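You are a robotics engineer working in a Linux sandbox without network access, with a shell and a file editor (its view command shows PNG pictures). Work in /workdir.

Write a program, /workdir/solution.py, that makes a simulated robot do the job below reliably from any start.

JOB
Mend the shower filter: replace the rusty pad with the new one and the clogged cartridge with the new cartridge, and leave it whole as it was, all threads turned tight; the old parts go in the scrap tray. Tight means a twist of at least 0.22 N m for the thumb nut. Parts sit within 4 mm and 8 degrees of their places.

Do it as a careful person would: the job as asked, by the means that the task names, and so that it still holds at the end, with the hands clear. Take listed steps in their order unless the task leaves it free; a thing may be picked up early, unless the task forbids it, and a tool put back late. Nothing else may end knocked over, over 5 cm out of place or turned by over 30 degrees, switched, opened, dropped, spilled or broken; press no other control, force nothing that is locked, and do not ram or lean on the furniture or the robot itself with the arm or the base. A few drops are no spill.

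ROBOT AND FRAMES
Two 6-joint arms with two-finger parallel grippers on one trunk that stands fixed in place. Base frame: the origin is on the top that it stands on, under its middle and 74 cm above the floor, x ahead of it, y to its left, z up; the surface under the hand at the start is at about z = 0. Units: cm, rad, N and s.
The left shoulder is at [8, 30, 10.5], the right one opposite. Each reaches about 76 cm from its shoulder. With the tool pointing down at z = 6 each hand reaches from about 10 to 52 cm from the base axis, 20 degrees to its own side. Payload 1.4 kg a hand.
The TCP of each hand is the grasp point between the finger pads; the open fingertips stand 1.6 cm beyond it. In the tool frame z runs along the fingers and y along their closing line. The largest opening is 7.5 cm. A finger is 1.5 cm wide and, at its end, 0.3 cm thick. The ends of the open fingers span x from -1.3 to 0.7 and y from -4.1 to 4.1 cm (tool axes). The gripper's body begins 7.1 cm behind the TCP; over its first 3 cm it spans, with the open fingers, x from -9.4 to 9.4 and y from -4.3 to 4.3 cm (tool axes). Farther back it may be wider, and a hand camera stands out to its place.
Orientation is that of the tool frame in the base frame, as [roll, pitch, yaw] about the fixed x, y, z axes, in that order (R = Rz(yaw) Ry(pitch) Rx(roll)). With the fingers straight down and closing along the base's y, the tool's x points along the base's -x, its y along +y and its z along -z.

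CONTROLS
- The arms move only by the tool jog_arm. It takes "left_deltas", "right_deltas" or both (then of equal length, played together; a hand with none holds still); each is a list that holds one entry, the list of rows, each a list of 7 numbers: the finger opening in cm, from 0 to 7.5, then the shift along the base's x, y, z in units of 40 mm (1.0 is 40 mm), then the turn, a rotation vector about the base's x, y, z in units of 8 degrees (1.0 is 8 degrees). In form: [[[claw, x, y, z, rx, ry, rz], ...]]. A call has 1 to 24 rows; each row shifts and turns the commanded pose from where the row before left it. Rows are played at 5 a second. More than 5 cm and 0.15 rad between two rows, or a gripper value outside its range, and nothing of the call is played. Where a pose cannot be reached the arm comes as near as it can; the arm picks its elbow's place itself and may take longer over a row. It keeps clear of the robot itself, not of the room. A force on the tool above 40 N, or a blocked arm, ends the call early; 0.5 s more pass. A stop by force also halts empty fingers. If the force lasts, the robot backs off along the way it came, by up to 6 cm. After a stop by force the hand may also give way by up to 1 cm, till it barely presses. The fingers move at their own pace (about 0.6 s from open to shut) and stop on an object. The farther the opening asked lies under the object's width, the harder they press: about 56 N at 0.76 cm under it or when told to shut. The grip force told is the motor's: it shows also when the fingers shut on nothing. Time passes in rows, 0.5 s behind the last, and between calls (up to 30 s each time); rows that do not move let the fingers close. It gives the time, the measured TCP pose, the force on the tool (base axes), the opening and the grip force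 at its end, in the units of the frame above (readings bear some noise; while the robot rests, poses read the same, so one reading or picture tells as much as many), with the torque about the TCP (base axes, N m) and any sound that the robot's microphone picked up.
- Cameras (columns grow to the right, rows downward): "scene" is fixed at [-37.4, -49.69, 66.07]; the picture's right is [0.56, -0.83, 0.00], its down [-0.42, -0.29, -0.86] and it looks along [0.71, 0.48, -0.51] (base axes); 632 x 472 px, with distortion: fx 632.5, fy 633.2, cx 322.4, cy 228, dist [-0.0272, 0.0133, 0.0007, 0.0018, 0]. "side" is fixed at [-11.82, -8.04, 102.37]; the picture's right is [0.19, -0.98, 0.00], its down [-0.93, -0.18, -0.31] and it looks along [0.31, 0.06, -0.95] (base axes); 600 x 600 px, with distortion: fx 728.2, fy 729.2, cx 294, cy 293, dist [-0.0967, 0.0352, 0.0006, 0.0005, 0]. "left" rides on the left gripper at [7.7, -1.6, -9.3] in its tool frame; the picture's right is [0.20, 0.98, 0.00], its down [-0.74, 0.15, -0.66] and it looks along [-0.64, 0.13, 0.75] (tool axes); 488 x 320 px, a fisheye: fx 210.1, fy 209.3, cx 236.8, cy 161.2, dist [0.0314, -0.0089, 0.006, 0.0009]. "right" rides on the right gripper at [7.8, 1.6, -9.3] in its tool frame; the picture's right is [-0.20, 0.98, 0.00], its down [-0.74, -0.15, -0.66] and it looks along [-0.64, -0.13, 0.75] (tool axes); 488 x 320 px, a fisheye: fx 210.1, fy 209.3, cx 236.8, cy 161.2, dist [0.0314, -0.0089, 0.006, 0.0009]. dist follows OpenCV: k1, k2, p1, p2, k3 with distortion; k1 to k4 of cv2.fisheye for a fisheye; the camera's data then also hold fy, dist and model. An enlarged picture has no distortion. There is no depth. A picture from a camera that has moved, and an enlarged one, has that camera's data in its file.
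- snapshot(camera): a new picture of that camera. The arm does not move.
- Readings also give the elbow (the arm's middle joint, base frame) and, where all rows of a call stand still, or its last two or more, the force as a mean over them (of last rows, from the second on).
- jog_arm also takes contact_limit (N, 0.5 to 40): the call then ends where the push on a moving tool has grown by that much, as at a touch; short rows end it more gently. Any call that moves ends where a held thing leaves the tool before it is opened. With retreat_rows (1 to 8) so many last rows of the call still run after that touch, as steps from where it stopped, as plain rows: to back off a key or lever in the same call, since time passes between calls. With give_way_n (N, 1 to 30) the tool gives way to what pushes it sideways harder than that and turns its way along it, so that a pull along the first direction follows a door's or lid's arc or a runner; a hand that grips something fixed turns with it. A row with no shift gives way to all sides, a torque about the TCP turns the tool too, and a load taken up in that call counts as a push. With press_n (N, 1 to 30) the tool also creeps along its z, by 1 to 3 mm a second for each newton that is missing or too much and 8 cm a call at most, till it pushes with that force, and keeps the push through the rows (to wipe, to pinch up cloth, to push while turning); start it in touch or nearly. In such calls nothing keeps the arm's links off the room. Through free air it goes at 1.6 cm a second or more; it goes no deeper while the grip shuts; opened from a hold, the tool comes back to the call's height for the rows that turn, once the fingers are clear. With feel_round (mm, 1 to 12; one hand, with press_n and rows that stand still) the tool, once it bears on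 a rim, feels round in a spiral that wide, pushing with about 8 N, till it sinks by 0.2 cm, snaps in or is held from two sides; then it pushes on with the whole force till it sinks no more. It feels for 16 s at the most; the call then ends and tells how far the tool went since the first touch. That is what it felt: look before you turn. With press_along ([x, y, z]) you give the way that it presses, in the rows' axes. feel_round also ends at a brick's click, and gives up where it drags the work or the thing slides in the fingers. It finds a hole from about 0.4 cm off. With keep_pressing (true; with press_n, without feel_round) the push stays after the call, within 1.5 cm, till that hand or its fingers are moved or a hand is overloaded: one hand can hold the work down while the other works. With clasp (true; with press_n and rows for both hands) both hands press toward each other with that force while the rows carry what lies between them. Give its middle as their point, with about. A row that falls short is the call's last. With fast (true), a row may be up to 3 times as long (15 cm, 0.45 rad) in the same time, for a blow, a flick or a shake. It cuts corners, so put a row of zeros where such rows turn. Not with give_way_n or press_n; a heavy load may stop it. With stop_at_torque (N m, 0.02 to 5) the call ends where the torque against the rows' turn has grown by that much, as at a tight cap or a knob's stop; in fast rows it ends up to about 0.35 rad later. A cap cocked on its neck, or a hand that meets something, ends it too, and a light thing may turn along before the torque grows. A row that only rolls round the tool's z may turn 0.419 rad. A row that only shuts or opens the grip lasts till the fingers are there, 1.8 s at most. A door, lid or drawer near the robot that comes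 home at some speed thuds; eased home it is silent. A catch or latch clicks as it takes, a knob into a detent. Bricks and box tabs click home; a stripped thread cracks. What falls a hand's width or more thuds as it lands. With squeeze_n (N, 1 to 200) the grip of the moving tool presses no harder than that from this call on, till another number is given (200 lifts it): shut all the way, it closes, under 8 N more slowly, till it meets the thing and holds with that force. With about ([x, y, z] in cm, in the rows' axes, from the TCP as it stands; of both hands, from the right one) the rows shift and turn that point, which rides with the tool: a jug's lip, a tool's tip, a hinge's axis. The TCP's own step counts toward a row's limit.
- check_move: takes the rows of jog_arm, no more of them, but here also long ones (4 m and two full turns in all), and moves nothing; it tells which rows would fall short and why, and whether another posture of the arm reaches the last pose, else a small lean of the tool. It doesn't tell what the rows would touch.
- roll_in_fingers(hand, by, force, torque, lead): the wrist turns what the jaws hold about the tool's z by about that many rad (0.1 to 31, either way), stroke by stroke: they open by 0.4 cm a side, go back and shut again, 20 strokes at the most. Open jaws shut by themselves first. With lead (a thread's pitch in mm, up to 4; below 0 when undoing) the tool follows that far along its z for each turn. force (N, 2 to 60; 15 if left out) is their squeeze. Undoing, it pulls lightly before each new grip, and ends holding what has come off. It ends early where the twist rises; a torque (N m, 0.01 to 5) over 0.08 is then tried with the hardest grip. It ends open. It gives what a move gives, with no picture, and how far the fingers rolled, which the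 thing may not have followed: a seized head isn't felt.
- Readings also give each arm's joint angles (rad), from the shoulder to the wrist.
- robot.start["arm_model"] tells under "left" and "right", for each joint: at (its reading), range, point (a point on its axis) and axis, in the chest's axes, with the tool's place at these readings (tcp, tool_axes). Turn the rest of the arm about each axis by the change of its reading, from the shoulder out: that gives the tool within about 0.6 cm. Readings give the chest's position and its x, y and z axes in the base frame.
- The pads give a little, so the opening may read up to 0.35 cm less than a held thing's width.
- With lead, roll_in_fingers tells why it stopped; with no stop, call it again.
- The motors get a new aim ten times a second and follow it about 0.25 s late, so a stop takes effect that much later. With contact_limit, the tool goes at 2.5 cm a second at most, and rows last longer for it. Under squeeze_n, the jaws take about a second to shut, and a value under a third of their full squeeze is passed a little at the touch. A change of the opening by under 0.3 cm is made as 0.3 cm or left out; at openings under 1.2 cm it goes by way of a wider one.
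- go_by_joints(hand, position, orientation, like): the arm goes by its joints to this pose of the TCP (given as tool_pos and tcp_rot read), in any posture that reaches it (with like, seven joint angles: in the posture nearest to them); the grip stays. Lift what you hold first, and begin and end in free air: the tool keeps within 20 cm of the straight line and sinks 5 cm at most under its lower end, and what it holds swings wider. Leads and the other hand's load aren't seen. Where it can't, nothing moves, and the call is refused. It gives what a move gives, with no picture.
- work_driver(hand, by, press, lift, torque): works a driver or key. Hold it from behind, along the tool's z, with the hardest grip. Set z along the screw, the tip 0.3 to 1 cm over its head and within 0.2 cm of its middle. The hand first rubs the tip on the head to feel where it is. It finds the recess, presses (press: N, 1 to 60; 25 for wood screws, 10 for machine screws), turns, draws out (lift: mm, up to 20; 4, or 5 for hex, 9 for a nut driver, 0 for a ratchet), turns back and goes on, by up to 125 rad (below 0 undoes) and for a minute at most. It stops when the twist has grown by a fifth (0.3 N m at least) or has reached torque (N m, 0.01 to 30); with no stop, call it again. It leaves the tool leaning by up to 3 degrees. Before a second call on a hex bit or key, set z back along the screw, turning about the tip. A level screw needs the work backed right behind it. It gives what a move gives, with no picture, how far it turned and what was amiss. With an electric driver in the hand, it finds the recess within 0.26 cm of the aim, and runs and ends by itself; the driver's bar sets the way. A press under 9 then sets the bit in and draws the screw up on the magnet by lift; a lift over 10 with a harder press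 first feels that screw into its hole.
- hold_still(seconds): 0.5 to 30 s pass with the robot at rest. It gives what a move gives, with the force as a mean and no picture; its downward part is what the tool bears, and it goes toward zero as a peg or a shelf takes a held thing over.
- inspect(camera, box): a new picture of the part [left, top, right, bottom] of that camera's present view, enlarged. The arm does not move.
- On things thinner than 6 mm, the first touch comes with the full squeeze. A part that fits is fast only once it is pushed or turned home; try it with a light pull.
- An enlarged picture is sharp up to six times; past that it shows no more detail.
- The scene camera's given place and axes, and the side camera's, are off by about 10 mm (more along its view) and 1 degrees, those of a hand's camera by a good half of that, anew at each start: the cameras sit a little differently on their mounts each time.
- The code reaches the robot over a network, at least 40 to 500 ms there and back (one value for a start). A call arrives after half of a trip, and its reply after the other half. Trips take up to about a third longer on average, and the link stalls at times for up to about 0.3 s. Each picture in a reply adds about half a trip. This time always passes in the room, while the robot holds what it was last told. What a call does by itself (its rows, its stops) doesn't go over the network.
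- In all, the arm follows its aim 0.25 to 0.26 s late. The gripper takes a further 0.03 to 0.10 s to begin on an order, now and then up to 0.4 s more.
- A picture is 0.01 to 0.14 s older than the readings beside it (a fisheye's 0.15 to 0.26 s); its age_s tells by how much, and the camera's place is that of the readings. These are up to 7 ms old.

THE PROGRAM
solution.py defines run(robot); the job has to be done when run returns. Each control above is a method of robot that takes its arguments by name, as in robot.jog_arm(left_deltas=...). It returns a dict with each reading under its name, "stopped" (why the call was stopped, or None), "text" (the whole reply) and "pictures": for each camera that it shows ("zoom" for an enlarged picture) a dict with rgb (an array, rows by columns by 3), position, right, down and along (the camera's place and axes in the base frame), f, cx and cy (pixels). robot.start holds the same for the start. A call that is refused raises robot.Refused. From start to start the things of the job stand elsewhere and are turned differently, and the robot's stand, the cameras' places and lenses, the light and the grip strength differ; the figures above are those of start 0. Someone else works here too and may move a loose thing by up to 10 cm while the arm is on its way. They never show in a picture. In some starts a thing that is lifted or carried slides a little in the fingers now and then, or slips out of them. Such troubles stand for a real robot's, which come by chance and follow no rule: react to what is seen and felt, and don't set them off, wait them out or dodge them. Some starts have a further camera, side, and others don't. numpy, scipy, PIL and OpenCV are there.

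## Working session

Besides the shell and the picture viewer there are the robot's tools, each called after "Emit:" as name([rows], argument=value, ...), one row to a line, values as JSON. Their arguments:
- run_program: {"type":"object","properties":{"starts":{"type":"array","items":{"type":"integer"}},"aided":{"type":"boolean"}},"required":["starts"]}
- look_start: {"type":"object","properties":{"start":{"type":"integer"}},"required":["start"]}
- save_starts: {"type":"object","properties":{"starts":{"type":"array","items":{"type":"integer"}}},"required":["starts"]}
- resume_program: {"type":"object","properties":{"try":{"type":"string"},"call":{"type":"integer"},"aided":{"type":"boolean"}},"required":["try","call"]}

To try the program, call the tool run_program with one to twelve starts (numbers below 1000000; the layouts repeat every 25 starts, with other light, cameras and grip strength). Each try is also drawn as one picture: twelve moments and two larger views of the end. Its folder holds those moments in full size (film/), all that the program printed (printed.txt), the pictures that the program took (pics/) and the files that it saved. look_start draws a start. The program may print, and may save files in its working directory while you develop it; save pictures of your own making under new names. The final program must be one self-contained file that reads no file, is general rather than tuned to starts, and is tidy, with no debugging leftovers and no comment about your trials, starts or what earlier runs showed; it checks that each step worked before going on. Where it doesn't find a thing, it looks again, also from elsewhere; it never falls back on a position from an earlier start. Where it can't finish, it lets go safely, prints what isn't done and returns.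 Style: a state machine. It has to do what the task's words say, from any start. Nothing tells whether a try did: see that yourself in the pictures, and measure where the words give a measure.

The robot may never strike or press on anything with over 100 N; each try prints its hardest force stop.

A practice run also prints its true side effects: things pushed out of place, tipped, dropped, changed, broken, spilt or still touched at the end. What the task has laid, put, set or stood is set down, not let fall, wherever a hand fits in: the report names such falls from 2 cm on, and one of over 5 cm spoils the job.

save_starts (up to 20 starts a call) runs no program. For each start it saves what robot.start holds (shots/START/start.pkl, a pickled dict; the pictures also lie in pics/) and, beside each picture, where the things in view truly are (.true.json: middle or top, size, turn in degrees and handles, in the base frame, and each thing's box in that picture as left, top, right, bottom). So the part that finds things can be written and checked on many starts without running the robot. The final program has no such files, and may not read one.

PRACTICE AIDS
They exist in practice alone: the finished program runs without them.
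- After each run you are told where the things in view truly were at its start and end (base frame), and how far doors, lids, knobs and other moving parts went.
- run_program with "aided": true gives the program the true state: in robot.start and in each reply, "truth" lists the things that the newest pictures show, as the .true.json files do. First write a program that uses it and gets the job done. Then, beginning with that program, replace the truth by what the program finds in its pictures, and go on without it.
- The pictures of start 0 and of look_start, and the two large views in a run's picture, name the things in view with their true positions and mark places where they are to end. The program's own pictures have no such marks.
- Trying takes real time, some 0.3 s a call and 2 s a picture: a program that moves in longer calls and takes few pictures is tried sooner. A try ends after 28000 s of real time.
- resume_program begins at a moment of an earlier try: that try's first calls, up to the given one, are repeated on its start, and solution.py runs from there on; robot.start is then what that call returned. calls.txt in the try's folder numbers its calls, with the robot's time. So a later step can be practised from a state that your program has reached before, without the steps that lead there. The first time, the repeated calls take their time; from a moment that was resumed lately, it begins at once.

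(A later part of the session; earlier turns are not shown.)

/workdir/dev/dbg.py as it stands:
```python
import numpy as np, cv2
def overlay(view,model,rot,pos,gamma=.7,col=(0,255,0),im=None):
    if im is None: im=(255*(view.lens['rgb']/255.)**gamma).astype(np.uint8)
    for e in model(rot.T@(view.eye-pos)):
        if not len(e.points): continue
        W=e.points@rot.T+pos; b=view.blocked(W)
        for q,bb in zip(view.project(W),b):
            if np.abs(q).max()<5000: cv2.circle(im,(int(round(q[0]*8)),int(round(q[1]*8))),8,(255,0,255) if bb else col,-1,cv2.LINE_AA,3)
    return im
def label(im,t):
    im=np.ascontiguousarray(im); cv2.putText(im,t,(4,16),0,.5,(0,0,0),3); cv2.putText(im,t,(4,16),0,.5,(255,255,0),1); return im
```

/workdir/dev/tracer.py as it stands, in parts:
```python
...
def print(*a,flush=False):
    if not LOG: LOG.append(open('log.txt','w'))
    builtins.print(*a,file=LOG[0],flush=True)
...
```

```bash
cd /workdir/runs; grep -B8 -A22 -m1 "^!! 490" 036_start44/log.txt | grep -v recover | cut -c1-190; echo =====71; grep -B3 -A26 -m1 "^!! 220" 036_start71/log.txt | grep -v "recover"| cut -c1-190
```

```text
   look r filter bell  v82 0.88/86 at [ 39.81 -31.68   0.02] moved [0.15 0.11 0.14]  | true [ 40.6 -31.    5.1] tilt 0 err [-0.79 -0.68  0.02]
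[479 t802 real987 cpu21] lift
[480 t804 real990 cpu21] thread
   hand r filter bell v83 0.41/61 NONE w 5.66  | true [19.7 -1.6 20.5] tilt 13 err [-0.7  -0.71  2.44]
   hand r filter bell v84 0.38/61 NONE w 5.66  | true [27.9 -7.5 20.4] tilt 13 err [-0.78 -0.83  2.4 ]
   hand r filter bell v85 0.30/61 NONE w 5.66  | true [20.7 -9.3 20.4] tilt 12 err [-0.78 -0.7   2.46]
   hand r filter bell v86 0.18/61 NONE w 5.66  | true [23.6 -4.5 21.1] tilt 45 err [1.34 2.11 1.23]
   hand r filter bell v87 0.36/45 NONE w 5.66  | true [22.5 -6.1 21.6] tilt 39 err [1.28 2.03 1.57]
!! 490 thread: the filter bell does not show in the fingers
[490 t820 real1023 cpu22] lay_aside
   hand r filter bell v88 0.25/61 NONE w 5.66  | true [22.5 -6.1 21.6] tilt 39 err [1.28 2.03 1.57]
[491 t820 real1025 cpu22] set_down
   hand r filter bell v89 0.17/60 NONE w 5.66  | true [ 24.6 -28.3  10.6] tilt 42 err [ 1.05 -2.72  1.56]
   lowered, off [ 0.14 -0.25  0.52] F [0.3 0.1 5.1] w 5.66
   touch False base [ 25.62 -30.69  -1.95] F [0.4 0.  2.8] w 5.66
!! 507 set_down: the filter bell finds nothing to stand on
[507 t840 real1060 cpu23] lay_aside
   hand r filter bell v90 0.27/60 NONE w 5.66  | true [ 23.1 -27.3  12.8] tilt 80 err [ 1.61 -3.46 -0.92]
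[509 t842 real1064 cpu23] set_down
   hand r filter bell v91 0.23/61 NONE w 5.66  | true [ 23.8 -27.8  13.1] tilt 77 err [ 1.74 -3.5  -0.76]
   lowered, off [ 0.03 -0.    0.  ] F [ 0.1  1.  -0.6] w 5.66
   touch False base [ 25.62 -31.5   -1.62] F [-0.6  0.7 -0.1] w 5.66
!! 523 set_down: the filter bell finds nothing to stand on
[523 t856 real1081 cpu23] lay_aside
   hand r filter bell v92 0.23/61 NONE w 5.66  | true [ 23.8 -28.   13. ] tilt 77 err [ 1.67 -3.54 -0.65]
[525 t858 real1087 cpu24] set_down
   hand r filter bell v93 0.20/60 NONE w 5.66  | true [ 23.9 -28.   13.1] tilt 77 err [ 1.74 -3.48 -0.69]
   lowered, off [-0.05  0.05  0.  ] F [-0.1 -0.2  0.1] w 5.66
=====71
[211 t424 real498 cpu16] take sealing ring right rod>table [ 11.5 -10.5   0. ] tilt -25 
[218 t440 real510 cpu16] lift
[219 t442 real513 cpu16] set_down
!! 220 set_down: the right hand has lost its load
[221 t448 real520 cpu16] find
   snap r (43,19,15,54,-8) v55
   look r sealing ring  v56 0.86/70 at [ 15.51 -12.96   0.01] moved [ 0.03 -0.16  0.01]  | true [ 14.6 -13.1   0.5] tilt 180 err [ 0.91  0.14 -0.04]
[224 t450 real524 cpu17] take filter bell right rod>table [ 32.5 -38.5   0. ] tilt -30 
[234 t464 real534 cpu17] lift
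[238 t471 real545 cpu17] set_down
   hand r filter bell v57 0.40/42 NONE w 5.67  | true [ 31.4 -38.3   9.6] tilt 1 err [1.05 0.12 2.85]
!! 243 set_down: something holds the right hand back
[243 t480 real559 cpu17] lay_aside
   hand r filter bell v58 0.45/42 NONE w 5.67  | true [ 31.2 -38.5   8.3] tilt 3 err [1.15 0.06 2.66]
[245 t482 real563 cpu17] set_down
   hand r filter bell v59 0.36/61 NONE w 5.67  | true [ 28.1 -38.3   9.5] tilt 4 err [ 0.99 -0.11  2.78]
!! 250 set_down: something holds the right hand back
[250 t488 real574 cpu17] lay_aside
   hand r filter bell v60 0.27/60 NONE w 5.67  | true [ 27.7 -38.5   8. ] tilt 4 err [ 1.1  -0.2   2.77]
[252 t490 real578 cpu18] set_down
   hand r filter bell v61 0.34/61 NONE w 5.67  | true [ 31.2 -38.5   9.5] tilt 5 err [1.25 0.1  2.68]
!! 257 set_down: something holds the right hand back
[257 t497 real589 cpu18] lay_aside
   hand r filter bell v62 0.38/61 NONE w 5.67  | true [ 31.1 -38.5   8.3] tilt 4 err [1.25 0.15 2.63]
[259 t499 real593 cpu18] set_down
   hand r filter bell v63 0.34/61 NONE w 5.67  | true [ 34.7 -38.5   9.7] tilt 5 err [ 1.21 -0.03  2.6 ]
```

```bash
cd /workdir/runs; echo ==53; grep -B4 -A12 -m1 "^!! 358" 036_start53/log.txt | grep -v recover | cut -c1-170; grep site 036_start53/log.txt; echo ==48; grep -B3 -A10 -m1 "^!! 319" 036_start48/log.txt | grep -v "recover"| cut -c1-170;  grep -B6 -A1 -m1 "^!! 376" 036_start48/log.txt | cut -c1-170; echo ==56;  grep -B6 -A1 -m1 "^!! 378" 036_start56/log.txt | cut -c1-170; echo ==69; grep -B16 -A4 -m1 "^!! 505" 036_start69/log.txt | grep -v "recover"| cut -c1-170; echo ==60; grep -B3 -A12 "^!! \(486\|630\)" 036_start60/log.txt | grep -v "recover\|NONE"| cut -c1-170
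```

```text
==53
   look l rusty pad  v60 0.96/71 at [19.44 28.4   0.54] moved [-0.65  0.06  0.01]  | true [22.  28.1  1.4] tilt 0 err [-2.56  0.3   0.14]
[352 t594 real715 cpu18] take new pad right table>rod [22.75 -4.79  4.  ] tilt 20 
   look r new pad  v61 1.00/64 at [ 11.65 -20.02   0.38] moved [-0.32  0.03  0.35]  | true [ 12.2 -20.1   1. ] tilt 0 err [-0.55  0.08  0.38]
   STOP r 358 stopped in row 3 (right hand): the arm was blocked; the commanded pose is now the measured one (61,11,5,-16,20)
!! 358 take: something holds the right hand back
[360 t607 real726 cpu19] take new pad right table>table [ 22. -35.   0.] tilt -10 
   look r new pad  v62 1.00/64 at [ 11.66 -20.     0.36] moved [ 0.01  0.01 -0.02]  | true [ 12.2 -20.1   1. ] tilt 0 err [-0.54  0.1   0.36]
!! 366 take: something holds the right hand back
[368 t616 real735 cpu20] take new pad left table>table [39.5 35.   0. ] tilt -35 
!! 370 take: the left arm cannot go there
[371 t622 real740 cpu21] take new pad left table>table [39.5 35.   0. ] tilt -35 
!! 372 take: the left arm cannot go there
[373 t625 real745 cpu23] take new pad left table>table [39.5 35.   0. ] tilt -35 
   site [22.75 -4.79  0.03]  | true [23.5 -5.   9.1] tilt 0
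==48
   look l rusty pad  v51 1.00/66 at [18.52 24.54  0.02] moved [ 0.03 -0.01 -0.09]  | true [17.8 24.6  1. ] tilt 0 err [ 0.72 -0.06  0.02]
[314 t682 real811 cpu15] take rusty pad left table>tray [21.52 41.21  0.4 ] tilt -25 
   look l rusty pad  v52 1.00/72 at [18.49 24.62  0.01] moved [-0.03  0.08 -0.01]  | true [17.8 24.6  1. ] tilt 0 err [0.69 0.02 0.01]
!! 319 take: something holds the left hand back
[321 t693 real820 cpu15] take rusty pad left table>tray [21.52 41.21  0.4 ] tilt -25 
   look l rusty pad  v53 0.06/72 NONE  | true [12.4 18.4  1. ] tilt 0 err [ 3.35  6.21 -0.09]
!! 324 take: the rusty pad is not where it was
[325 t702 real827 cpu16] find
   snap l (-38,25,14,83,-6) v54
   look l rusty pad  v55 0.99/71 at [13.2  18.65  0.09] moved [-0.09  0.13  0.09]  | true [12.4 18.4  1. ] tilt 0 err [0.8  0.25 0.09]
   rusty rusty pad True
[328 t708 real833 cpu16] take rusty pad left table>tray [21.52 41.21  0.4 ] tilt -10 
[366 t768 real900 cpu17] lift
[367 t770 real903 cpu17] thread
   hand r new pad v66 0.97/58 shift [ 0.1   0.03 -0.35] turn [-0.95 -0.17] w 3.23  | true [20.2  7.  18.1] tilt 1 err [ 0.79 -0.01 -0.08]
   sink -1.29 did [ 0.   -0.02 -1.12] base-rod [-0.01 -0.05 15.47] F [1.17 1.05 0.66]
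   hand r new pad v67 0.98/58 shift [-0.03 -0.02  0.  ] turn [-0.53  0.82] w 3.23  | true [23.5  9.9 16.6] tilt 2 err [ 0.72 -0.07 -0.13]
[375 t785 real926 cpu17] seat
!! 376 seat: something holds the right hand back
[376 t787 real929 cpu17] recover
==56
[367 t659 real782 cpu19] lift
[368 t661 real784 cpu19] thread
   hand r new pad v64 0.72/60 shift [ 0.12 -0.02 -0.2 ] turn [-0.7  -2.21] w 3.82  | true [23.5 -0.3 18.7] tilt 2 err [ 0.42 -0.37 -0.31]
   sink -1.33 did [-0.01  0.   -1.18] base-rod [ 0.03  0.01 15.45] F [-0.04  0.86  0.61]
   hand r new pad v65 0.68/60 shift [ 0.21 -0.02 -0.57] turn [ 1.34 -1.74] w 3.56  | true [23.5 -5.  16.5] tilt 2 err [ 0.15 -0.28 -0.62]
[377 t679 real813 cpu19] seat
!! 378 seat: something holds the right hand back
[378 t682 real816 cpu19] recover
==69
   hand r filter bell v90 0.39/61 NONE w 5.68  | true [19.1 -2.2 20. ] tilt 2 err [-0.6  -0.12  2.76]
   hand r filter bell v91 0.36/61 NONE w 5.68  | true [21.2 -5.6 20.9] tilt 16 err [ 0.44 -0.84  2.47]
   hand r filter bell v92 0.49/41 NONE w 5.68  | true [ 26.2 -11.8  19.6] tilt 11 err [-0.99  0.11  2.64]
   hand r filter bell v93 0.41/61 NONE w 5.68  | true [26.4 -0.5 19.7] tilt 1 err [-0.44 -0.12  2.67]
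   hand r filter bell v94 0.30/61 NONE w 5.68  | true [23.  -5.1 20. ] tilt 2 err [-0.42 -0.05  2.78]
!! 496 thread: the filter bell does not show in the fingers
[496 t814 real990 cpu22] lay_aside
   hand r filter bell v95 0.26/61 NONE w 5.68  | true [23.  -5.1 20. ] tilt 2 err [-0.42 -0.05  2.78]
[497 t814 real992 cpu22] set_down
   hand r filter bell v96 0.40/43 NONE w 5.65  | true [ 26.7 -30.9   9.2] tilt 2 err [-1.2  -0.47  3.25]
!! 502 set_down: something holds the right hand back
[502 t824 real1007 cpu23] lay_aside
   hand r filter bell v97 0.36/61 NONE w 5.65  | true [ 26.5 -31.    7.3] tilt 5 err [-0.94 -0.65  3.13]
[504 t826 real1010 cpu23] set_down
!! 505 set_down: the right hand has lost its load
[506 t830 real1016 cpu23] find
   snap r (3,25,15,-13,-19) v98
   snap r (-48,30,18,68,-16) v99
==60
   look r new cartridge  v69 0.83/92 at [ 21.14 -18.15   0.23] moved [0.13 0.09 0.05]  | true [ 21.4 -18.3   3. ] tilt 0 err [-0.26  0.15  0.23]
[484 t734 real935 cpu17] lift
[485 t736 real937 cpu17] thread
!! 486 thread: the right hand has lost its load
[487 t740 real942 cpu17] find
   snap r (72,23,17,-6,-7) v70
   snap r (30,29,15,64,-13) v71
   snap r (39,18,21,25,-21) v72
   snap l (-32,27,22,-37,-21) v73
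   look l new cartridge p90 v74 0.87/95 at [ 18.61 -23.93  -0.5 ] moved [ 0.56 -2.24 -0.5 ] yaw 24  | true [ 19.2 -23.9   2.2] tilt 90 err [-0.59 -0.03 -0.5 ]
   rusty new cartridge False
[497 t757 real960 cpu20] take new cartridge right table>table [ 22.  -17.5   0. ] tilt 29 pitch 90>0 tilt2 -57
   look r new cartridge p90 v75 0.71/78 at [ 18.7  -24.05   0.28] moved [ 0.09 -0.12  0.78] yaw 23  | true [ 19.2 -23.9   2.2] tilt 90 err [-0.5  -0.15  0.28]
   look r new cartridge p90 v76 0.64/78 at [ 18.84 -23.9    0.28] moved [0.14 0.14 0.01] yaw 23  | true [ 19.2 -23.9   2.2] tilt 90 err [-0.36 -0.    0.28]
[508 t775 real974 cpu20] lift
--
   look l sealing ring  v94 0.88/72 at [29.05 17.53 -0.11] moved [ 0.   -0.13  0.05]  | true [29.7 17.7  0.5] tilt 0 err [-0.65 -0.17 -0.16]
[628 t927 real1171 cpu22] lift
[629 t929 real1174 cpu22] thread
!! 630 thread: the left hand has lost its load
[631 t932 real1178 cpu22] find
   snap l (-44,25,17,-19,-12) v95
   look l sealing ring  v96 0.84/70 at [28.7  12.15 -0.17] moved [-0.1  -0.01 -0.17]  | true [29.1 12.4  0.5] tilt 0 err [-0.4  -0.25 -0.22]
[634 t934 real1181 cpu22] take sealing ring left table>rod [18.29 -0.18 14.2 ] tilt -25 
   look l sealing ring  v97 0.89/72 at [28.55 12.22 -0.07] moved [-0.16  0.07  0.1 ]  | true [29.1 12.4  0.5] tilt 0 err [-0.55 -0.18 -0.12]
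   look l sealing ring  v98 0.88/72 at [28.49 12.06 -0.06] moved [-0.06 -0.16  0.01]  | true [29.1 12.4  0.5] tilt 0 err [-0.61 -0.34 -0.11]
[646 t947 real1192 cpu22] lift
[647 t949 real1194 cpu22] thread
   hand l sealing ring v99 0.78/58 shift [ 0.02 -0.06 -0.06] turn [0.32 0.04] w 2.45  | true [22.3  1.3 18.1] tilt 1 err [-0.21 -0.24 -0.05]
   sink -1.33 did [-0.03  0.03 -1.24] base-rod [-0.05  0.   15.38] F [ 0.09 -0.75  0.41]
   hand l sealing ring v100 0.79/58 shift [-0.06 -0.    0.03] turn [0.12 0.39] w 2.45  | true [18.5  0.  15.7] tilt 0 err [-0.28 -0.12  0.16]
```

```bash
cd /workdir; cat dev/harness.py | head -60; ls runs/036_start53/ck_03[56]* runs/036_start71/ck_02[34]* runs/036_start48/ck_031*; grep -h "   hand" runs/03[056]*/log.txt | grep -v NONE | python3 -c "
import sys,re,numpy as np
for l in sys.stdin:
    m=re.search(r'shift \[(.*?)\] turn \[(.*?)\].*tilt (\d+) err \[(.*?)\]',l)
    if not m: continue
    s,t,e=(np.array(m[i].split(),float) for i in(1,2,4))
    if abs(s).max()>.55 or abs(t).max()>6 or abs(e[2])>.6: print(l[:170].rstrip())
" | head -30; grep -h "   hand" runs/03[056]*/log.txt | grep NONE | awk '{print $3,$4}' | sort | uniq -c
```

```text
"""dev harness: logging proxy, checkpoints, overlays"""
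import sys,pickle,os,time,traceback; sys.path.insert(0,'/workdir/dev')
import numpy as np, cv2
import sol
from dbg import *
np.set_printoptions(precision=2,suppress=True,linewidth=220)
class Proxy:
    def __init__(s,robot): s.r=robot; s.start=robot.start; s.Refused=robot.Refused; s.n=0; s.log=[]; s.truth={}; s.last=robot.start; s.see(robot.start)
    def see(s,r):
        t=r.get('truth')
        if t:
            for x in (t if isinstance(t,list) else t.values()):
                if isinstance(x,dict) and 'centre' in x: s.truth[x['name']]=x
    def __getstate__(s): return dict(n=s.n,truth=s.truth)
    def __setstate__(s,d): s.__dict__.update(d)
    def attach(s,robot): s.r=robot; s.start=robot.start; s.Refused=robot.Refused; s.log=[]; s.last=robot.start
    def __getattr__(s,name):
        if name.startswith('_') or name in ('r','log','start'): raise AttributeError(name)
        f=getattr(s.r,name)
        def call(**k):
            r=f(**k); s.n+=1; s.see(r); s.last=r if 't' in r else s.last
            s.log.append((s.n,name,k,{a:b for a,b in r.items() if a!='pictures'}))
            return r
        return call
    def T(s,n): return np.array(s.truth[n]['centre'],float)
VIEWS=[]
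def keep(view,tag,**k): VIEWS.append(dict(pic=view.lens,eye=view.eye,axes=view.axes,tag=tag,**k))
def dump(p): pickle.dump(VIEWS,open('views.pkl','wb')); pickle.dump(p.log,open('calls.pkl','wb'))
runs/036_start48/ck_0314_choose.pkl
runs/036_start48/ck_0314_take.pkl
runs/036_start48/ck_0319_recover.pkl
runs/036_start53/ck_0352_choose.pkl
runs/036_start53/ck_0352_take.pkl
runs/036_start53/ck_0358_recover.pkl
runs/036_start53/ck_0360_choose.pkl
runs/036_start53/ck_0360_take.pkl
runs/036_start53/ck_0366_recover.pkl
runs/036_start53/ck_0368_choose.pkl
runs/036_start53/ck_0368_take.pkl
runs/036_start71/ck_0234_lift.pkl
runs/036_start71/ck_0238_set_down.pkl
runs/036_start71/ck_0243_lay_aside.pkl
runs/036_start71/ck_0243_recover.pkl
runs/036_start71/ck_0245_set_down.pkl
   hand r new pad v69 0.86/57 shift [-0.13  0.02 -0.67] turn [-0.84  0.23] w 3.16  | true [33.2 -8.7 18.2] tilt 3 err [-1.15 -0.62 -0.14]
   hand r new pad v70 0.95/58 shift [-0.01  0.01 -0.67] turn [-0.67 -0.5 ] w 3.56  | true [24.8  7.4 18.2] tilt 4 err [-0.63  0.06  0.11]
   hand r clogged cartridge v48 0.72/89 shift [0.06 0.06 0.2 ] turn [ 0.19 -0.67] w 4.35  | true [22.1 16.2  8. ] tilt 1 err [1.4  0.06 0.97]
   hand r rusty pad v74 0.89/62 shift [ 0.19  0.01 -0.08] turn [-0.72 -0.07] w 3.68  | true [18.7 10.8  5.4] tilt 1 err [1.48 0.5  1.14]
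   hand r filter bell v82 0.86/70 shift [-0.97  0.09  0.54] turn [ 0.22 -1.14] w 5.66  | true [ 24.4 -10.9  23.1] tilt 0 err [-0.62 -0.01  0.08]
   hand r clogged cartridge v50 0.66/86 shift [0.18 0.09 0.04] turn [ 0.2  -1.55] w 4.36  | true [20.5 14.5  7. ] tilt 1 err [0.01 0.08 0.85]
   hand r clogged cartridge v51 0.63/84 shift [0.04 0.06 0.08] turn [-0.19 -1.11] w 4.24  | true [20.9 14.9  7.5] tilt 1 err [0.08 0.07 0.77]
   hand r rusty pad v53 0.95/61 shift [-0.11  0.04 -0.08] turn [-1.31 -0.48] w 3.76  | true [39.8 14.4  5. ] tilt 0 err [-0.02 -0.24  0.64]
   hand r new pad v69 0.97/58 shift [ 0.02  0.02 -0.62] turn [-0.04 -0.89] w 3.23  | true [ 25.9 -24.    3.6] tilt 4 err [-0.37 -0.28 -0.04]
   hand r new pad v65 0.68/60 shift [ 0.21 -0.02 -0.57] turn [ 1.34 -1.74] w 3.56  | true [23.5 -5.  16.5] tilt 2 err [ 0.15 -0.28 -0.62]
   hand l filter bell v45 0.79/61 shift [ 0.47  0.04 -0.02] turn [ 0.9  -3.11] w 5.76  | true [43.3 24.  13.1] tilt 1 err [-0.59  0.27 -0.69]
   hand r filter bell v45 0.80/61 shift [-0.07  0.02 -0.33] turn [-0.3  -1.49] w 5.68  | true [ 40.3 -30.9  12.5] tilt 1 err [-1.28 -0.29 -0.67]
     43 filter bell
      1 thumb nut
```

```bash
cd /workdir/dev; ls; wc -l src/*.py; cat src/10_head.py src/20_kin.py src/30_cam.py
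```

```text
__pycache__
b1.py
b10.py
b11.py
b12.py
b13.py
b2.py
b3.py
b4.py
b5.py
b6.py
b7.py
b8.py
b9.py
build.py
c1.py
c2.py
cal.pkl
ck
dbg.py
devsol.py
exp.py
f1.py
f2.py
f3.py
f4.py
f5.py
harness.py
kin.py
lay.py
lay2.py
lib0.py
m1.py
m2.py
m3.py
m4.py
m5.py
m6.py
m7.py
mont.py
moves.py
n1.py
n2.py
p1.py
p2.py
p3.py
r1.py
r2.py
r3.py
r4.py
r5.py
rect.py
rep.py
s1.py
show.py
sol.py
sol_030.py
src
t1.py
t10.py
t11.py
t12.py
t2.py
t3.py
t4.py
t5.py
t6.py
t7.py
t8.py
t9.py
tracer.py
truth.py
v1.py
v2.py
v3.py
v4.py
vis.py
    67 src/10_head.py
   134 src/20_kin.py
   297 src/30_cam.py
   133 src/40_models.py
   102 src/50_room.py
   286 src/60_arm.py
   483 src/65_bench.py
   195 src/70_plan.py
   438 src/80_job.py
  2135 total
"""Mends the shower filter: strips the rod, scraps the old pad and cartridge, rebuilds it with the new ones.

All lengths are in cm. The joint readings are corrected by a model that is fitted to the hand cameras' views of
the filter; every part is found again just before it is taken, and measured in the fingers before it is threaded.
"""
from dataclasses import dataclass, replace
from itertools import product

import cv2
import numpy as np
from scipy.sparse.csgraph import dijkstra
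from scipy.spatial.transform import Rotation

UP = np.array([0.0, 0.0, 1.0])
deg = np.radians


class Trouble(Exception):
    """A step did not work."""


def turn(vector):
    vector = np.array(vector, float)
    return Rotation.from_rotvec(vector.reshape(-1, 3)).as_matrix().reshape(vector.shape + (3,))


def turn_of(matrix):
    return Rotation.from_matrix(matrix).as_rotvec()


def about_z(angle):
    return turn(np.multiply.outer(angle, UP))


def heading(vector):
    return np.arctan2(vector[..., 1], vector[..., 0])


def length(vector):
    return np.linalg.norm(vector, axis=-1)


def unit(vector):
    return vector / (length(vector)[..., None] + 1e-12)


def wrap(angle):
    return (angle + np.pi) % (2 * np.pi) - np.pi


def at_height(point, z):
    return np.array([point[0], point[1], z])


def apply(rot, vector):
    return (rot @ vector[..., None])[..., 0]


def inverse(rot):
    return np.swapaxes(rot, -1, -2)


def small_turn(rot):
    """The turn vector of a small rotation, quickly."""
    return 0.5 * (rot - inverse(rot))[..., [2, 0, 1], [1, 2, 0]]


# ---------------------------------------------------------------- kinematics and their calibration

JOINTS = [0, 1, 3, 4, 5, 6]
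DOWN = np.diag([-1.0, 1.0, -1.0])


def tool_rot(yaw, tilt, lean=0.0):
    """The fingers point down; a negative tilt swings them away from the camera's side, lean swings them sideways."""
    return about_z(yaw) @ DOWN @ turn(np.multiply.outer(tilt, [0, 1, 0])) @ turn(np.multiply.outer(lean, [1, 0, 0]))


class Chain:
    """An arm's six joints, as the robot's own model has them."""

    def __init__(self, start, side):
        model, chest, axes = start["arm_model"][side], np.array(start["chest position"]), np.array(start["chest axes"])
        self.zero = np.array(model["at"])[JOINTS]
        self.low, self.high = np.array(model["range"])[JOINTS].T + [[0.035], [-0.035]]
        self.points = np.array(model["point"])[JOINTS] @ axes + chest
        self.axes = unit(np.array(model["axis"])[JOINTS] @ axes)
        self.crossing = np.cross(np.eye(3), self.axes[:, None])
        self.tcp = np.array(model["tcp"]) @ axes + chest
        self.tool = Rotation.from_matrix((np.array(model["tool_axes"]) @ axes).T).as_matrix()

    def walk(self, q):
        """The tool's position and rotation, and the joints' points and axes."""
        rot, shift = np.broadcast_to(np.eye(3), q.shape[:-1] + (3, 3)), np.zeros(q.shape[:-1] + (3,))
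        points, axes = [], []
        for j, crossing in enumerate(self.crossing):
            points.append(rot @ self.points[j] + shift)
            axes.append(rot @ self.axes[j])
            angle = (q[..., j] - self.zero[j])[..., None, None]
            rot = rot @ (np.eye(3) + np.sin(angle) * crossing + (1 - np.cos(angle)) * (crossing @ crossing))
            shift = points[-1] - rot @ self.points[j]
        return rot @ self.tcp + shift, rot @ self.tool, np.stack(points, -2), np.stack(axes, -2)

    def margin(self, q):
        return np.minimum(q - self.low, self.high - q).min(-1)


def solve_joints(walk, pos, rot, q):
    """The joint angles near q at which walk gives these poses, and whether it does."""
    for _ in range(16):
        at, facing, points, axes = walk(q)
        miss = np.concatenate([pos - at, 20 * small_turn(rot @ inverse(facing))], -1)
        if np.abs(miss).max(initial=0) < 2e-3:
            break
        slopes = np.concatenate([np.cross(axes, at[..., None, :] - points), 20 * axes], -1)
        step = np.linalg.solve(slopes @ inverse(slopes) + 0.1 * np.eye(6), slopes @ miss[..., None])[..., 0]
        q = q + step / np.maximum(1, np.abs(step).max(-1, keepdims=True) / 0.35)
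    return q, (np.abs(miss).max(-1) < 0.02) & ((rot * facing).sum((-1, -2)) > 2)


@dataclass
class Sighting:
    """The pose of the filter, or of the arm's own fingers, in a hand camera's frame."""
    q: np.ndarray
    slack: np.ndarray
    rot: np.ndarray
    pos: np.ndarray
    weight: np.ndarray
    of_fingers: bool


class Calibration:
    """Where tool and hand camera truly are at given joint readings.

    Its values are the camera's turn and shift on its mount, the shift of the arm's foot, and for each joint its
    offset, its backlash and the two parts of its encoder's wobble.
    """
    SPREAD = np.repeat([0.008, 0.5, 0.9, 0.045, 0.045, 0.003, 0.003] + [0.012] * 4, 3)

    def __init__(self, chain, eye, axes):
        self.chain, self.eye, self.axes = chain, eye, axes
        self.values, self.sightings = np.zeros(len(self.SPREAD)), []

    def walk(self, q, slack=0.0, values=None):
        values = self.values if values is None else values
        foot, offset, backlash, sine, cosine = np.split(values, [6, 9, 15, 21, 27], -1)[1:]
        pos, rot, points, axes = self.chain.walk(q + offset + backlash * slack + sine * np.sin(q) + cosine * np.cos(q))
        return pos + foot, rot, points + foot[..., None, :], axes

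    def foot_shift(self):
        return self.values[6:9]

    def count(self):
        return sum(not sighting.of_fingers for sighting in self.sightings)

    def mount(self, values=None):
        """The camera's place and axes in the tool's frame."""
        values = self.values if values is None else values
        return self.eye + values[..., 3:6], self.axes @ turn(-values[..., :3])

    def misses(self, sighting, values, site):
        """How far a sighting lies from what these values and the filter's site (x, y, yaw) foretell."""
        eye, axes = self.mount(values)
        if sighting.of_fingers:
            rot, pos = axes, apply(axes, -eye)
        else:
            at, facing = self.walk(sighting.q, sighting.slack, values)[:2]
            axes = axes @ inverse(facing)
            rot, pos = axes @ about_z(site[..., 2]), apply(axes, site * [1, 1, 0] - at - apply(facing, eye))
        return np.concatenate([small_turn(rot @ sighting.rot.T), pos - sighting.pos], -1)

    def add(self, q, slack, view, fit, of_fingers=False):
        both, pos = np.kron(np.eye(2), view.axes), view.axes @ (fit.pos - view.eye)
        information = both @ fit.information @ both.T
        lever = np.block([[np.eye(3), np.zeros((3, 3))], [np.cross(pos, np.eye(3)), np.eye(3)]])
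        floor = lever @ np.diag(np.repeat([0.001, 0.03], 3) ** 2) @ lever.T
        weight = information @ np.linalg.inv(np.eye(6) + floor @ information)
        self.sightings.append(Sighting(q, slack, view.axes @ fit.rot, pos, weight, of_fingers))


def calibrate(calibrations, site, site_spread):
    """Fits the arms' values, and the filter's site within its spread, to all sightings; returns the site."""
    spread = np.concatenate([site_spread, *[c.SPREAD for c in calibrations]])
    state = np.concatenate([np.zeros(3), *[c.values for c in calibrations]]) / spread
    trials = np.vstack([np.zeros(len(state)), 1e-3 * np.eye(len(state))])
    for step in range(7):
        information, pull = np.eye(len(state)), state.copy()
        values = (state + trials) * spread
        for calibration, own in zip(calibrations, np.split(values[:, 3:], len(calibrations), 1)):
            for sighting in calibration.sightings:
                misses = calibration.misses(sighting, own, site + values[:, :3])
                slopes = (misses[1:] - misses[0]) * 1e3
                doubt = 1 + misses[0] @ sighting.weight @ misses[0] / 25 * (step > 1)
                information += slopes @ sighting.weight @ slopes.T / doubt
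                pull += slopes @ sighting.weight @ misses[0] / doubt
        state = state - np.linalg.solve(information, pull)
    for calibration, own in zip(calibrations, np.split((state * spread)[3:], len(calibrations))):
        calibration.values = own
    return site + (state * spread)[:3]


# ---------------------------------------------------------------- pictures

# Weights of red, green and blue in which a thing stands out from its background.
CHANNELS = {"dark": [-1 / 3] * 3, "bright": [1 / 3] * 3, "red": [1, -0.5, -0.5], "green": [-0.7, 1, -0.3],
            "blue": [-0.7, -0.3, 1], "slate": [-0.7, -0.3, 0.3], "yellow": [0.5, 0.5, -1],
            "tint": [-1, 0.3, 0.7], "paper": [1 / 3] * 3}


class View:
    """A picture with its lens and its camera's place; the rows of axes are right, down and along."""

    def __init__(self, picture, eye=None, axes=None):
        self.lens = picture
        self.rgb = picture["rgb"].astype(np.float32)
        self.eye = np.array(picture["position"], float) if eye is None else eye
        self.axes = np.array([picture[k] for k in ("right", "down", "along")]) if axes is None else axes
        self.f = picture["f"]
        self.blocked = lambda points: np.zeros(points.shape[:-1], bool)
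        self.clear = np.ones(self.rgb.shape[:2], np.uint8)
        self._channels = {}
        if picture.get("model") == "fisheye":
            rows, columns = self.clear.shape
            self.clear = cv2.circle(0 * self.clear, (columns // 2, rows // 2), int(0.48 * columns), 1, -1)

    def project(self, points):
        lens, d = self.lens, (points - self.eye) @ self.axes.T
        if lens.get("model") == "fisheye":
            r = np.hypot(d[..., 0], d[..., 1]) + 1e-9
            a = np.arctan2(r, d[..., 2])
            scale = a * np.polyval([*lens["dist"][::-1], 1], np.minimum(a, 1.5) ** 2) / r
            x, y = d[..., 0] * scale, d[..., 1] * scale
        else:
            depth = np.maximum(d[..., 2], 0.01)
            x, y = d[..., 0] / depth, d[..., 1] / depth
            if "dist" in lens:
                k1, k2, p1, p2, k3 = lens["dist"]
                r2 = np.minimum(x * x + y * y, 1.0)
                g = 1 + k1 * r2 + k2 * r2 ** 2 + k3 * r2 ** 3
                x, y = x * g + 2 * p1 * x * y + p2 * (r2 + 2 * x * x), y * g + p1 * (r2 + 2 * y * y) + 2 * p2 * x * y
        return np.stack([lens["cx"] + self.f * x, lens["cy"] + lens.get("fy", self.f) * y], -1)

    def shows(self, pixels, border=3):
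        last = np.array(self.clear.shape[::-1]) - 1
        cells = np.clip(pixels, 0, last).astype(int)
        return ((pixels > border) & (pixels < last - border)).all(-1) & (self.clear[cells[..., 1], cells[..., 0]] > 0)

    def mask_hand(self):
        """Leaves out the pixels in which the hand hides what lies far off."""
        across, down = np.mgrid[-1.3:1.3:0.01, -0.5:1:0.01]
        rays = np.stack([np.sin(across) * np.cos(down), np.sin(down), np.cos(across) * np.cos(down)], -1)
        points = self.eye + 50 * rays @ self.axes
        for pixel in self.project(points[self.blocked(points)]).astype(int).tolist():
            cv2.circle(self.clear, pixel, 5, 0, -1)
        return self

    def channel(self, name, blur=0.9):
        if (name, blur) not in self._channels:
            image = self.rgb if name == "any" else self.rgb @ np.array(CHANNELS[name], np.float32)
            if name == "tint":
                image *= 375 / (self.rgb.mean(-1) + 25)
            elif name == "paper":
                image = 100 * np.maximum(image / self.table_level(), 1.1)
            self._channels[name, blur] = cv2.GaussianBlur(image, (0, 0), blur)
        return self._channels[name, blur]

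    def sample(self, name, pixels, blur=0.9):
        flat = pixels.reshape(-1, 2).astype(np.float32)
        grid = np.resize(flat, (-(-len(flat) // 1024), 1024, 2))
        values = cv2.remap(self.channel(name, blur), grid, None, cv2.INTER_LINEAR, borderMode=cv2.BORDER_REPLICATE)
        return values.reshape(-1, *values.shape[2:])[:len(flat)].reshape(pixels.shape[:-1] + values.shape[2:])

    def table_level(self):
        """How bright the table is."""
        pixels = self.project(np.mgrid[0:45, -45:45, 0:1].reshape(3, -1).T.astype(float))
        return float(np.median(self.sample("bright", pixels[self.shows(pixels)])))


@dataclass
class Edges:
    """Points on a model's edges with their directions; the model's side is the higher one in the channel."""
    points: np.ndarray
    along: np.ndarray
    outward: np.ndarray
    channel: str
    weight: float = 1.0

    def only(self, mask):
        return Edges(self.points[mask], self.along[mask], self.outward[mask], self.channel, self.weight)

    def clear_of(self, eye, cylinders):
        """Without the points that lie behind upright cylinders (radius, bottom, top) on the model's axis."""
        seen = np.ones(len(self.points), bool)
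        for cylinder in cylinders:
            seen &= ~behind_cylinder(self.points, eye, *cylinder)
        return self.only(seen)

    def in_view(self, view, rot, pos):
        """The points' pixels, and there the edge's direction and its outward normal."""
        world = self.points @ rot.T + pos
        pixels = view.project(world)
        along = unit(view.project(world + 0.01 * self.along @ rot.T) - pixels)
        normal = along[:, ::-1] * [1, -1]
        outward = view.project(world + 0.01 * self.outward @ rot.T) - pixels
        return pixels, along, normal * np.sign((outward * normal).sum(1))[:, None]


def joined(pieces, channel, weight=1.0):
    return Edges(*(np.vstack(column) for column in zip(*pieces)), channel, weight)


def line(start, end, outward, count, inset=0.1):
    start, end = np.array(start, float), np.array(end, float)
    points = start + np.linspace(inset, 1 - inset, count)[:, None] * (end - start)
    return points, np.tile(unit(end - start), (count, 1)), np.tile(np.array(outward, float), (count, 1))


def circle(radius, z, count, sense=1):
    a = (np.arange(count) + 0.5) * 2 * np.pi / count
    radial = np.c_[np.cos(a), np.sin(a), 0 * a]
    return radius * radial + z * UP, np.cross(UP, radial), sense * radial


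def behind_cylinder(points, eye, radius, bottom, top):
    ray = eye - points
    rise = np.where(np.abs(ray[..., 2]) < 1e-9, 1e-9, ray[..., 2])
    a, b = (bottom - points[..., 2]) / rise, (top - points[..., 2]) / rise
    first, last = np.maximum(np.minimum(a, b), 0), np.minimum(np.maximum(a, b), 1)
    nearest = -(points[..., :2] * ray[..., :2]).sum(-1) / ((ray[..., :2] ** 2).sum(-1) + 1e-9)
    nearest = np.clip(nearest, first, np.maximum(first, last))
    return (last > first) & (length(points[..., :2] + nearest[..., None] * ray[..., :2]) < radius)


def outline(profile, eye, count=48, sides=5):
    """The silhouette of a convex solid of revolution with the profile (radius, z), as pieces of edges."""
    profile = np.array(profile, float)
    radial, along, _ = circle(1.0, 0.0, count)
    corners = radial[:, None] * profile[None, :, :1] + UP * profile[None, :, 1:]
    sight = np.arctan2(eye[2] - corners[..., 2], ((eye - corners) * radial[:, None]).sum(-1))
    sight = wrap(sight - sight[:, :1]) + sight[:, :1]
    pieces, each = [], np.arange(count)
    for corner, sense in ((sight.argmax(1), -1), (sight.argmin(1), 1)):
        slope = sight[each, corner] + sense * np.pi / 2
        outward = radial * np.cos(slope)[:, None] + UP * np.sin(slope)[:, None]
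        points = corners[each, corner]
        good = (np.cos(slope) > 0.02) & (np.abs(np.sin(slope)) > 0.03)
        good &= ((points - UP * profile[:, 1].mean()) * outward).sum(1) > 0
        pieces.append((points[good], along[good], outward[good]))
    radius = profile[:, 0].max()
    wall = profile[profile[:, 0] == radius, 1]
    return pieces + flanks(radius, wall.min(), wall.max(), eye, sides)


def flanks(radius, bottom, top, eye, count):
    """The two straight sides of an upright cylinder's silhouette."""
    if not count or length(eye[:2]) < 1.2 * radius:
        return []
    outwards = about_z(heading(eye) + np.array([-1, 1]) * np.arccos(radius / length(eye[:2])))[:, :, 0]
    return [line(radius * out + bottom * UP, radius * out + top * UP, out, count, 0.5 / count) for out in outwards]


def edge_candidates(view, edges, pixels, along, normal, reach):
    """Offsets along the normals and strengths of the four best steps in the picture near each pixel."""
    steps = np.arange(-reach - 1, reach + 1.01, 0.5)
    strip = (pixels[:, None, None] + steps[:, None, None] * normal[:, None, None]
             + 1.2 * np.arange(-2, 3)[:, None] * along[:, None, None])
    values = view.sample(edges.channel, strip).mean(2)
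    drop = values[:, :-2] - values[:, 2:]
    if edges.channel == "any":
        drop = np.sqrt((drop ** 2).mean(-1))
    before, here, after = drop[:, :-2], drop[:, 1:-1], drop[:, 2:]
    peaks = np.where((here >= before) & (here > after), np.maximum(here, 0), 0)
    best = np.arange(len(pixels))[:, None], np.argsort(-peaks, 1)[:, :4]
    between = (before - after)[best] / np.minimum((before - 2 * here + after)[best], -1e-6)
    return steps[2:-2][best[1]] + 0.25 * np.clip(between, -1, 1), peaks[best]


@dataclass
class Fit:
    """A model's pose, the information on its (turn, shift), and the shares of its edges that were found."""
    rot: np.ndarray
    pos: np.ndarray
    information: np.ndarray
    score: float = 0.0
    shares: tuple = ()
    count: int = 0

    def doubt(self):
        """How loosely the picture fixes the place of a thing that stands on the table."""
        return np.sqrt(np.trace(np.linalg.inv(self.information[2:5, 2:5] + 1e-3 * np.eye(3))[1:, 1:]))


def fit_edges(view, model, rot, pos, spread, reaches=(10, 5, 3), about=None):
    """Pulls the model's edges onto the picture's; spread is the pose's uncertainty (turn, shift) about a pose."""
    prior_rot, prior_pos = about or (rot, pos)
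    prior = np.diag(np.array(spread, float) ** -2) if np.ndim(spread) == 1 else np.linalg.inv(spread)
    for reach in reaches:
        groups = []
        for edges in model(rot.T @ (view.eye - pos)):
            world = edges.points @ rot.T + pos
            edges = edges.only(view.shows(view.project(world), 4) & ~view.blocked(world))
            if len(edges.points):
                pixels, along, normal = edges.in_view(view, rot, pos)
                groups.append((edges, pixels, normal, *edge_candidates(view, edges, pixels, along, normal, reach)))
            else:
                groups.append(None)
        if not any(groups):
            return Fit(rot, pos, np.zeros((6, 6)))
        for width in (0.5 * reach, 0.35 * reach, 0.25 * reach, max(0.7, 0.18 * reach)):
            information, pull, found = np.zeros((6, 6)), np.zeros(6), []
            for edges, pixels, normal, offsets, strengths in filter(None, groups):
                arms = edges.points @ rot.T
                now = view.project(arms + pos)
                slopes = ((view.project(arms + pos + 1e-3 * np.eye(3)[:, None]) - now) * normal).sum(-1).T * 1e3
                slopes = np.c_[np.cross(arms, slopes), slopes]
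                misses = offsets - ((now - pixels) * normal).sum(1)[:, None]
                belief = strengths ** 2 / (strengths ** 2 + 2.5 ** 2) * np.exp(-0.5 * (misses / width) ** 2)
                belief *= np.sqrt(strengths / (strengths.max(1, keepdims=True) + 1e-6))
                belief /= belief.sum(1, keepdims=True) + 0.15
                weight = edges.weight / (2 * max(width, 1.0)) ** 2
                information += weight * slopes.T @ (slopes * belief.sum(1)[:, None])
                pull += weight * slopes.T @ (belief * misses).sum(1)
                found.append(belief.sum(1) > 0.5)
            away = np.r_[turn_of(rot @ prior_rot.T), pos - prior_pos]
            step = np.linalg.solve(information + prior, pull - prior @ away)
            rot, pos = turn(step[:3]) @ rot, pos + step[3:]
    shares, hits = iter([hit.mean() for hit in found]), np.concatenate(found)
    return Fit(rot, pos, information, hits.mean(), tuple(next(shares) if g else np.nan for g in groups), len(hits))


def contrast(view, model, rots, places, eye, grain):
    """How well the model, as seen from eye in its own frame, stands out at each of many poses (0 to 1)."""
    blur = round(float(np.clip(0.6 * grain * view.f / np.median(length(places - view.eye)), 0.7, 12)), 1)
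    total, weights = np.zeros(len(places)), 0.0
    for edges in model(eye):
        if not len(edges.points):
            continue
        inner, outer = (np.einsum("nij,kj->nki", rots, edges.points + s * grain * edges.outward) + places[:, None]
                        for s in (-1, 1))
        pixels = view.project(inner), view.project(outer)
        step = view.sample(edges.channel, pixels[0], blur) - view.sample(edges.channel, pixels[1], blur)
        if edges.channel == "any":
            step = np.abs(step).mean(-1)
        seen = view.shows(pixels[0]) & view.shows(pixels[1])
        if len(places) < 1000:
            seen &= ~view.blocked(inner)
        total += edges.weight * (seen * step / (np.abs(step) + 10)).sum(1)
        weights += edges.weight * len(edges.points)
    return total / weights


def slide(view, model, rot, pos, span, deep=0.0, frame=None):
    """The position where the model stands out best, within span along two axes of a frame and deep along its third,
    which is the line of sight unless told otherwise."""
    if frame is None:
        sight = unit(pos - view.eye)
        across = unit(np.cross(sight, view.axes[1]))
        frame = np.array([across, np.cross(sight, across), sight])
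    while True:
        grain = span / 8
        offsets = np.stack(np.meshgrid(*[np.linspace(-span, span, 17)] * 2, np.unique([-deep, 0, deep])), -1)
        places = pos + offsets.reshape(-1, 3) @ frame
        rots = np.broadcast_to(rot, (len(places), 3, 3))
        pos = places[contrast(view, model, rots, places, rot.T @ (view.eye - pos), grain).argmax()]
        if grain < 0.12:
            return pos
        span, deep = 2.5 * grain, deep / 2


def scan(view, model, centre, span, grain, yaws=(0.0,), least=0.15, from_eye=True):
    """The four best places (position, yaw) of a model on the table; the yaws that are tried count from the eye's
    direction, or else from the base's x."""
    axes = [np.arange(c - s, c + s + 1e-6, grain) for c, s in zip(centre[:2], np.broadcast_to(span, 2))]
    places = np.stack(np.meshgrid(*axes, [0.0]), -1).reshape(-1, 3)
    if from_eye:
        places = places[view.shows(view.project(places + UP), -20)]
    if not len(places):
        return []
    places = places[np.argsort(length(places - view.eye))]
    angles = np.add.outer(yaws, heading(view.eye - places) * from_eye)
    table = np.zeros(angles.shape)
    for band in np.array_split(np.arange(len(places)), len(places) // 1500 + 1):
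        middle = band[len(band) // 2]
        for row, angle in zip(table, angles):
            eye = about_z(-angle[middle]) @ (view.eye - places[middle])
            row[band] = contrast(view, model, about_z(angle[band]), places[band], eye, grain)
    scores, best = table.max(0), []
    while len(best) < 4 and scores.max() > least:
        i = scores.argmax()
        best.append((places[i], angles[table[:, i].argmax(), i]))
        scores[length(places - places[i]) < 3] = -1
    return best


def in_pixels(view, pos, *sizes):
    return [max(3, round(size * view.f / length(pos - view.eye))) for size in sizes]
```

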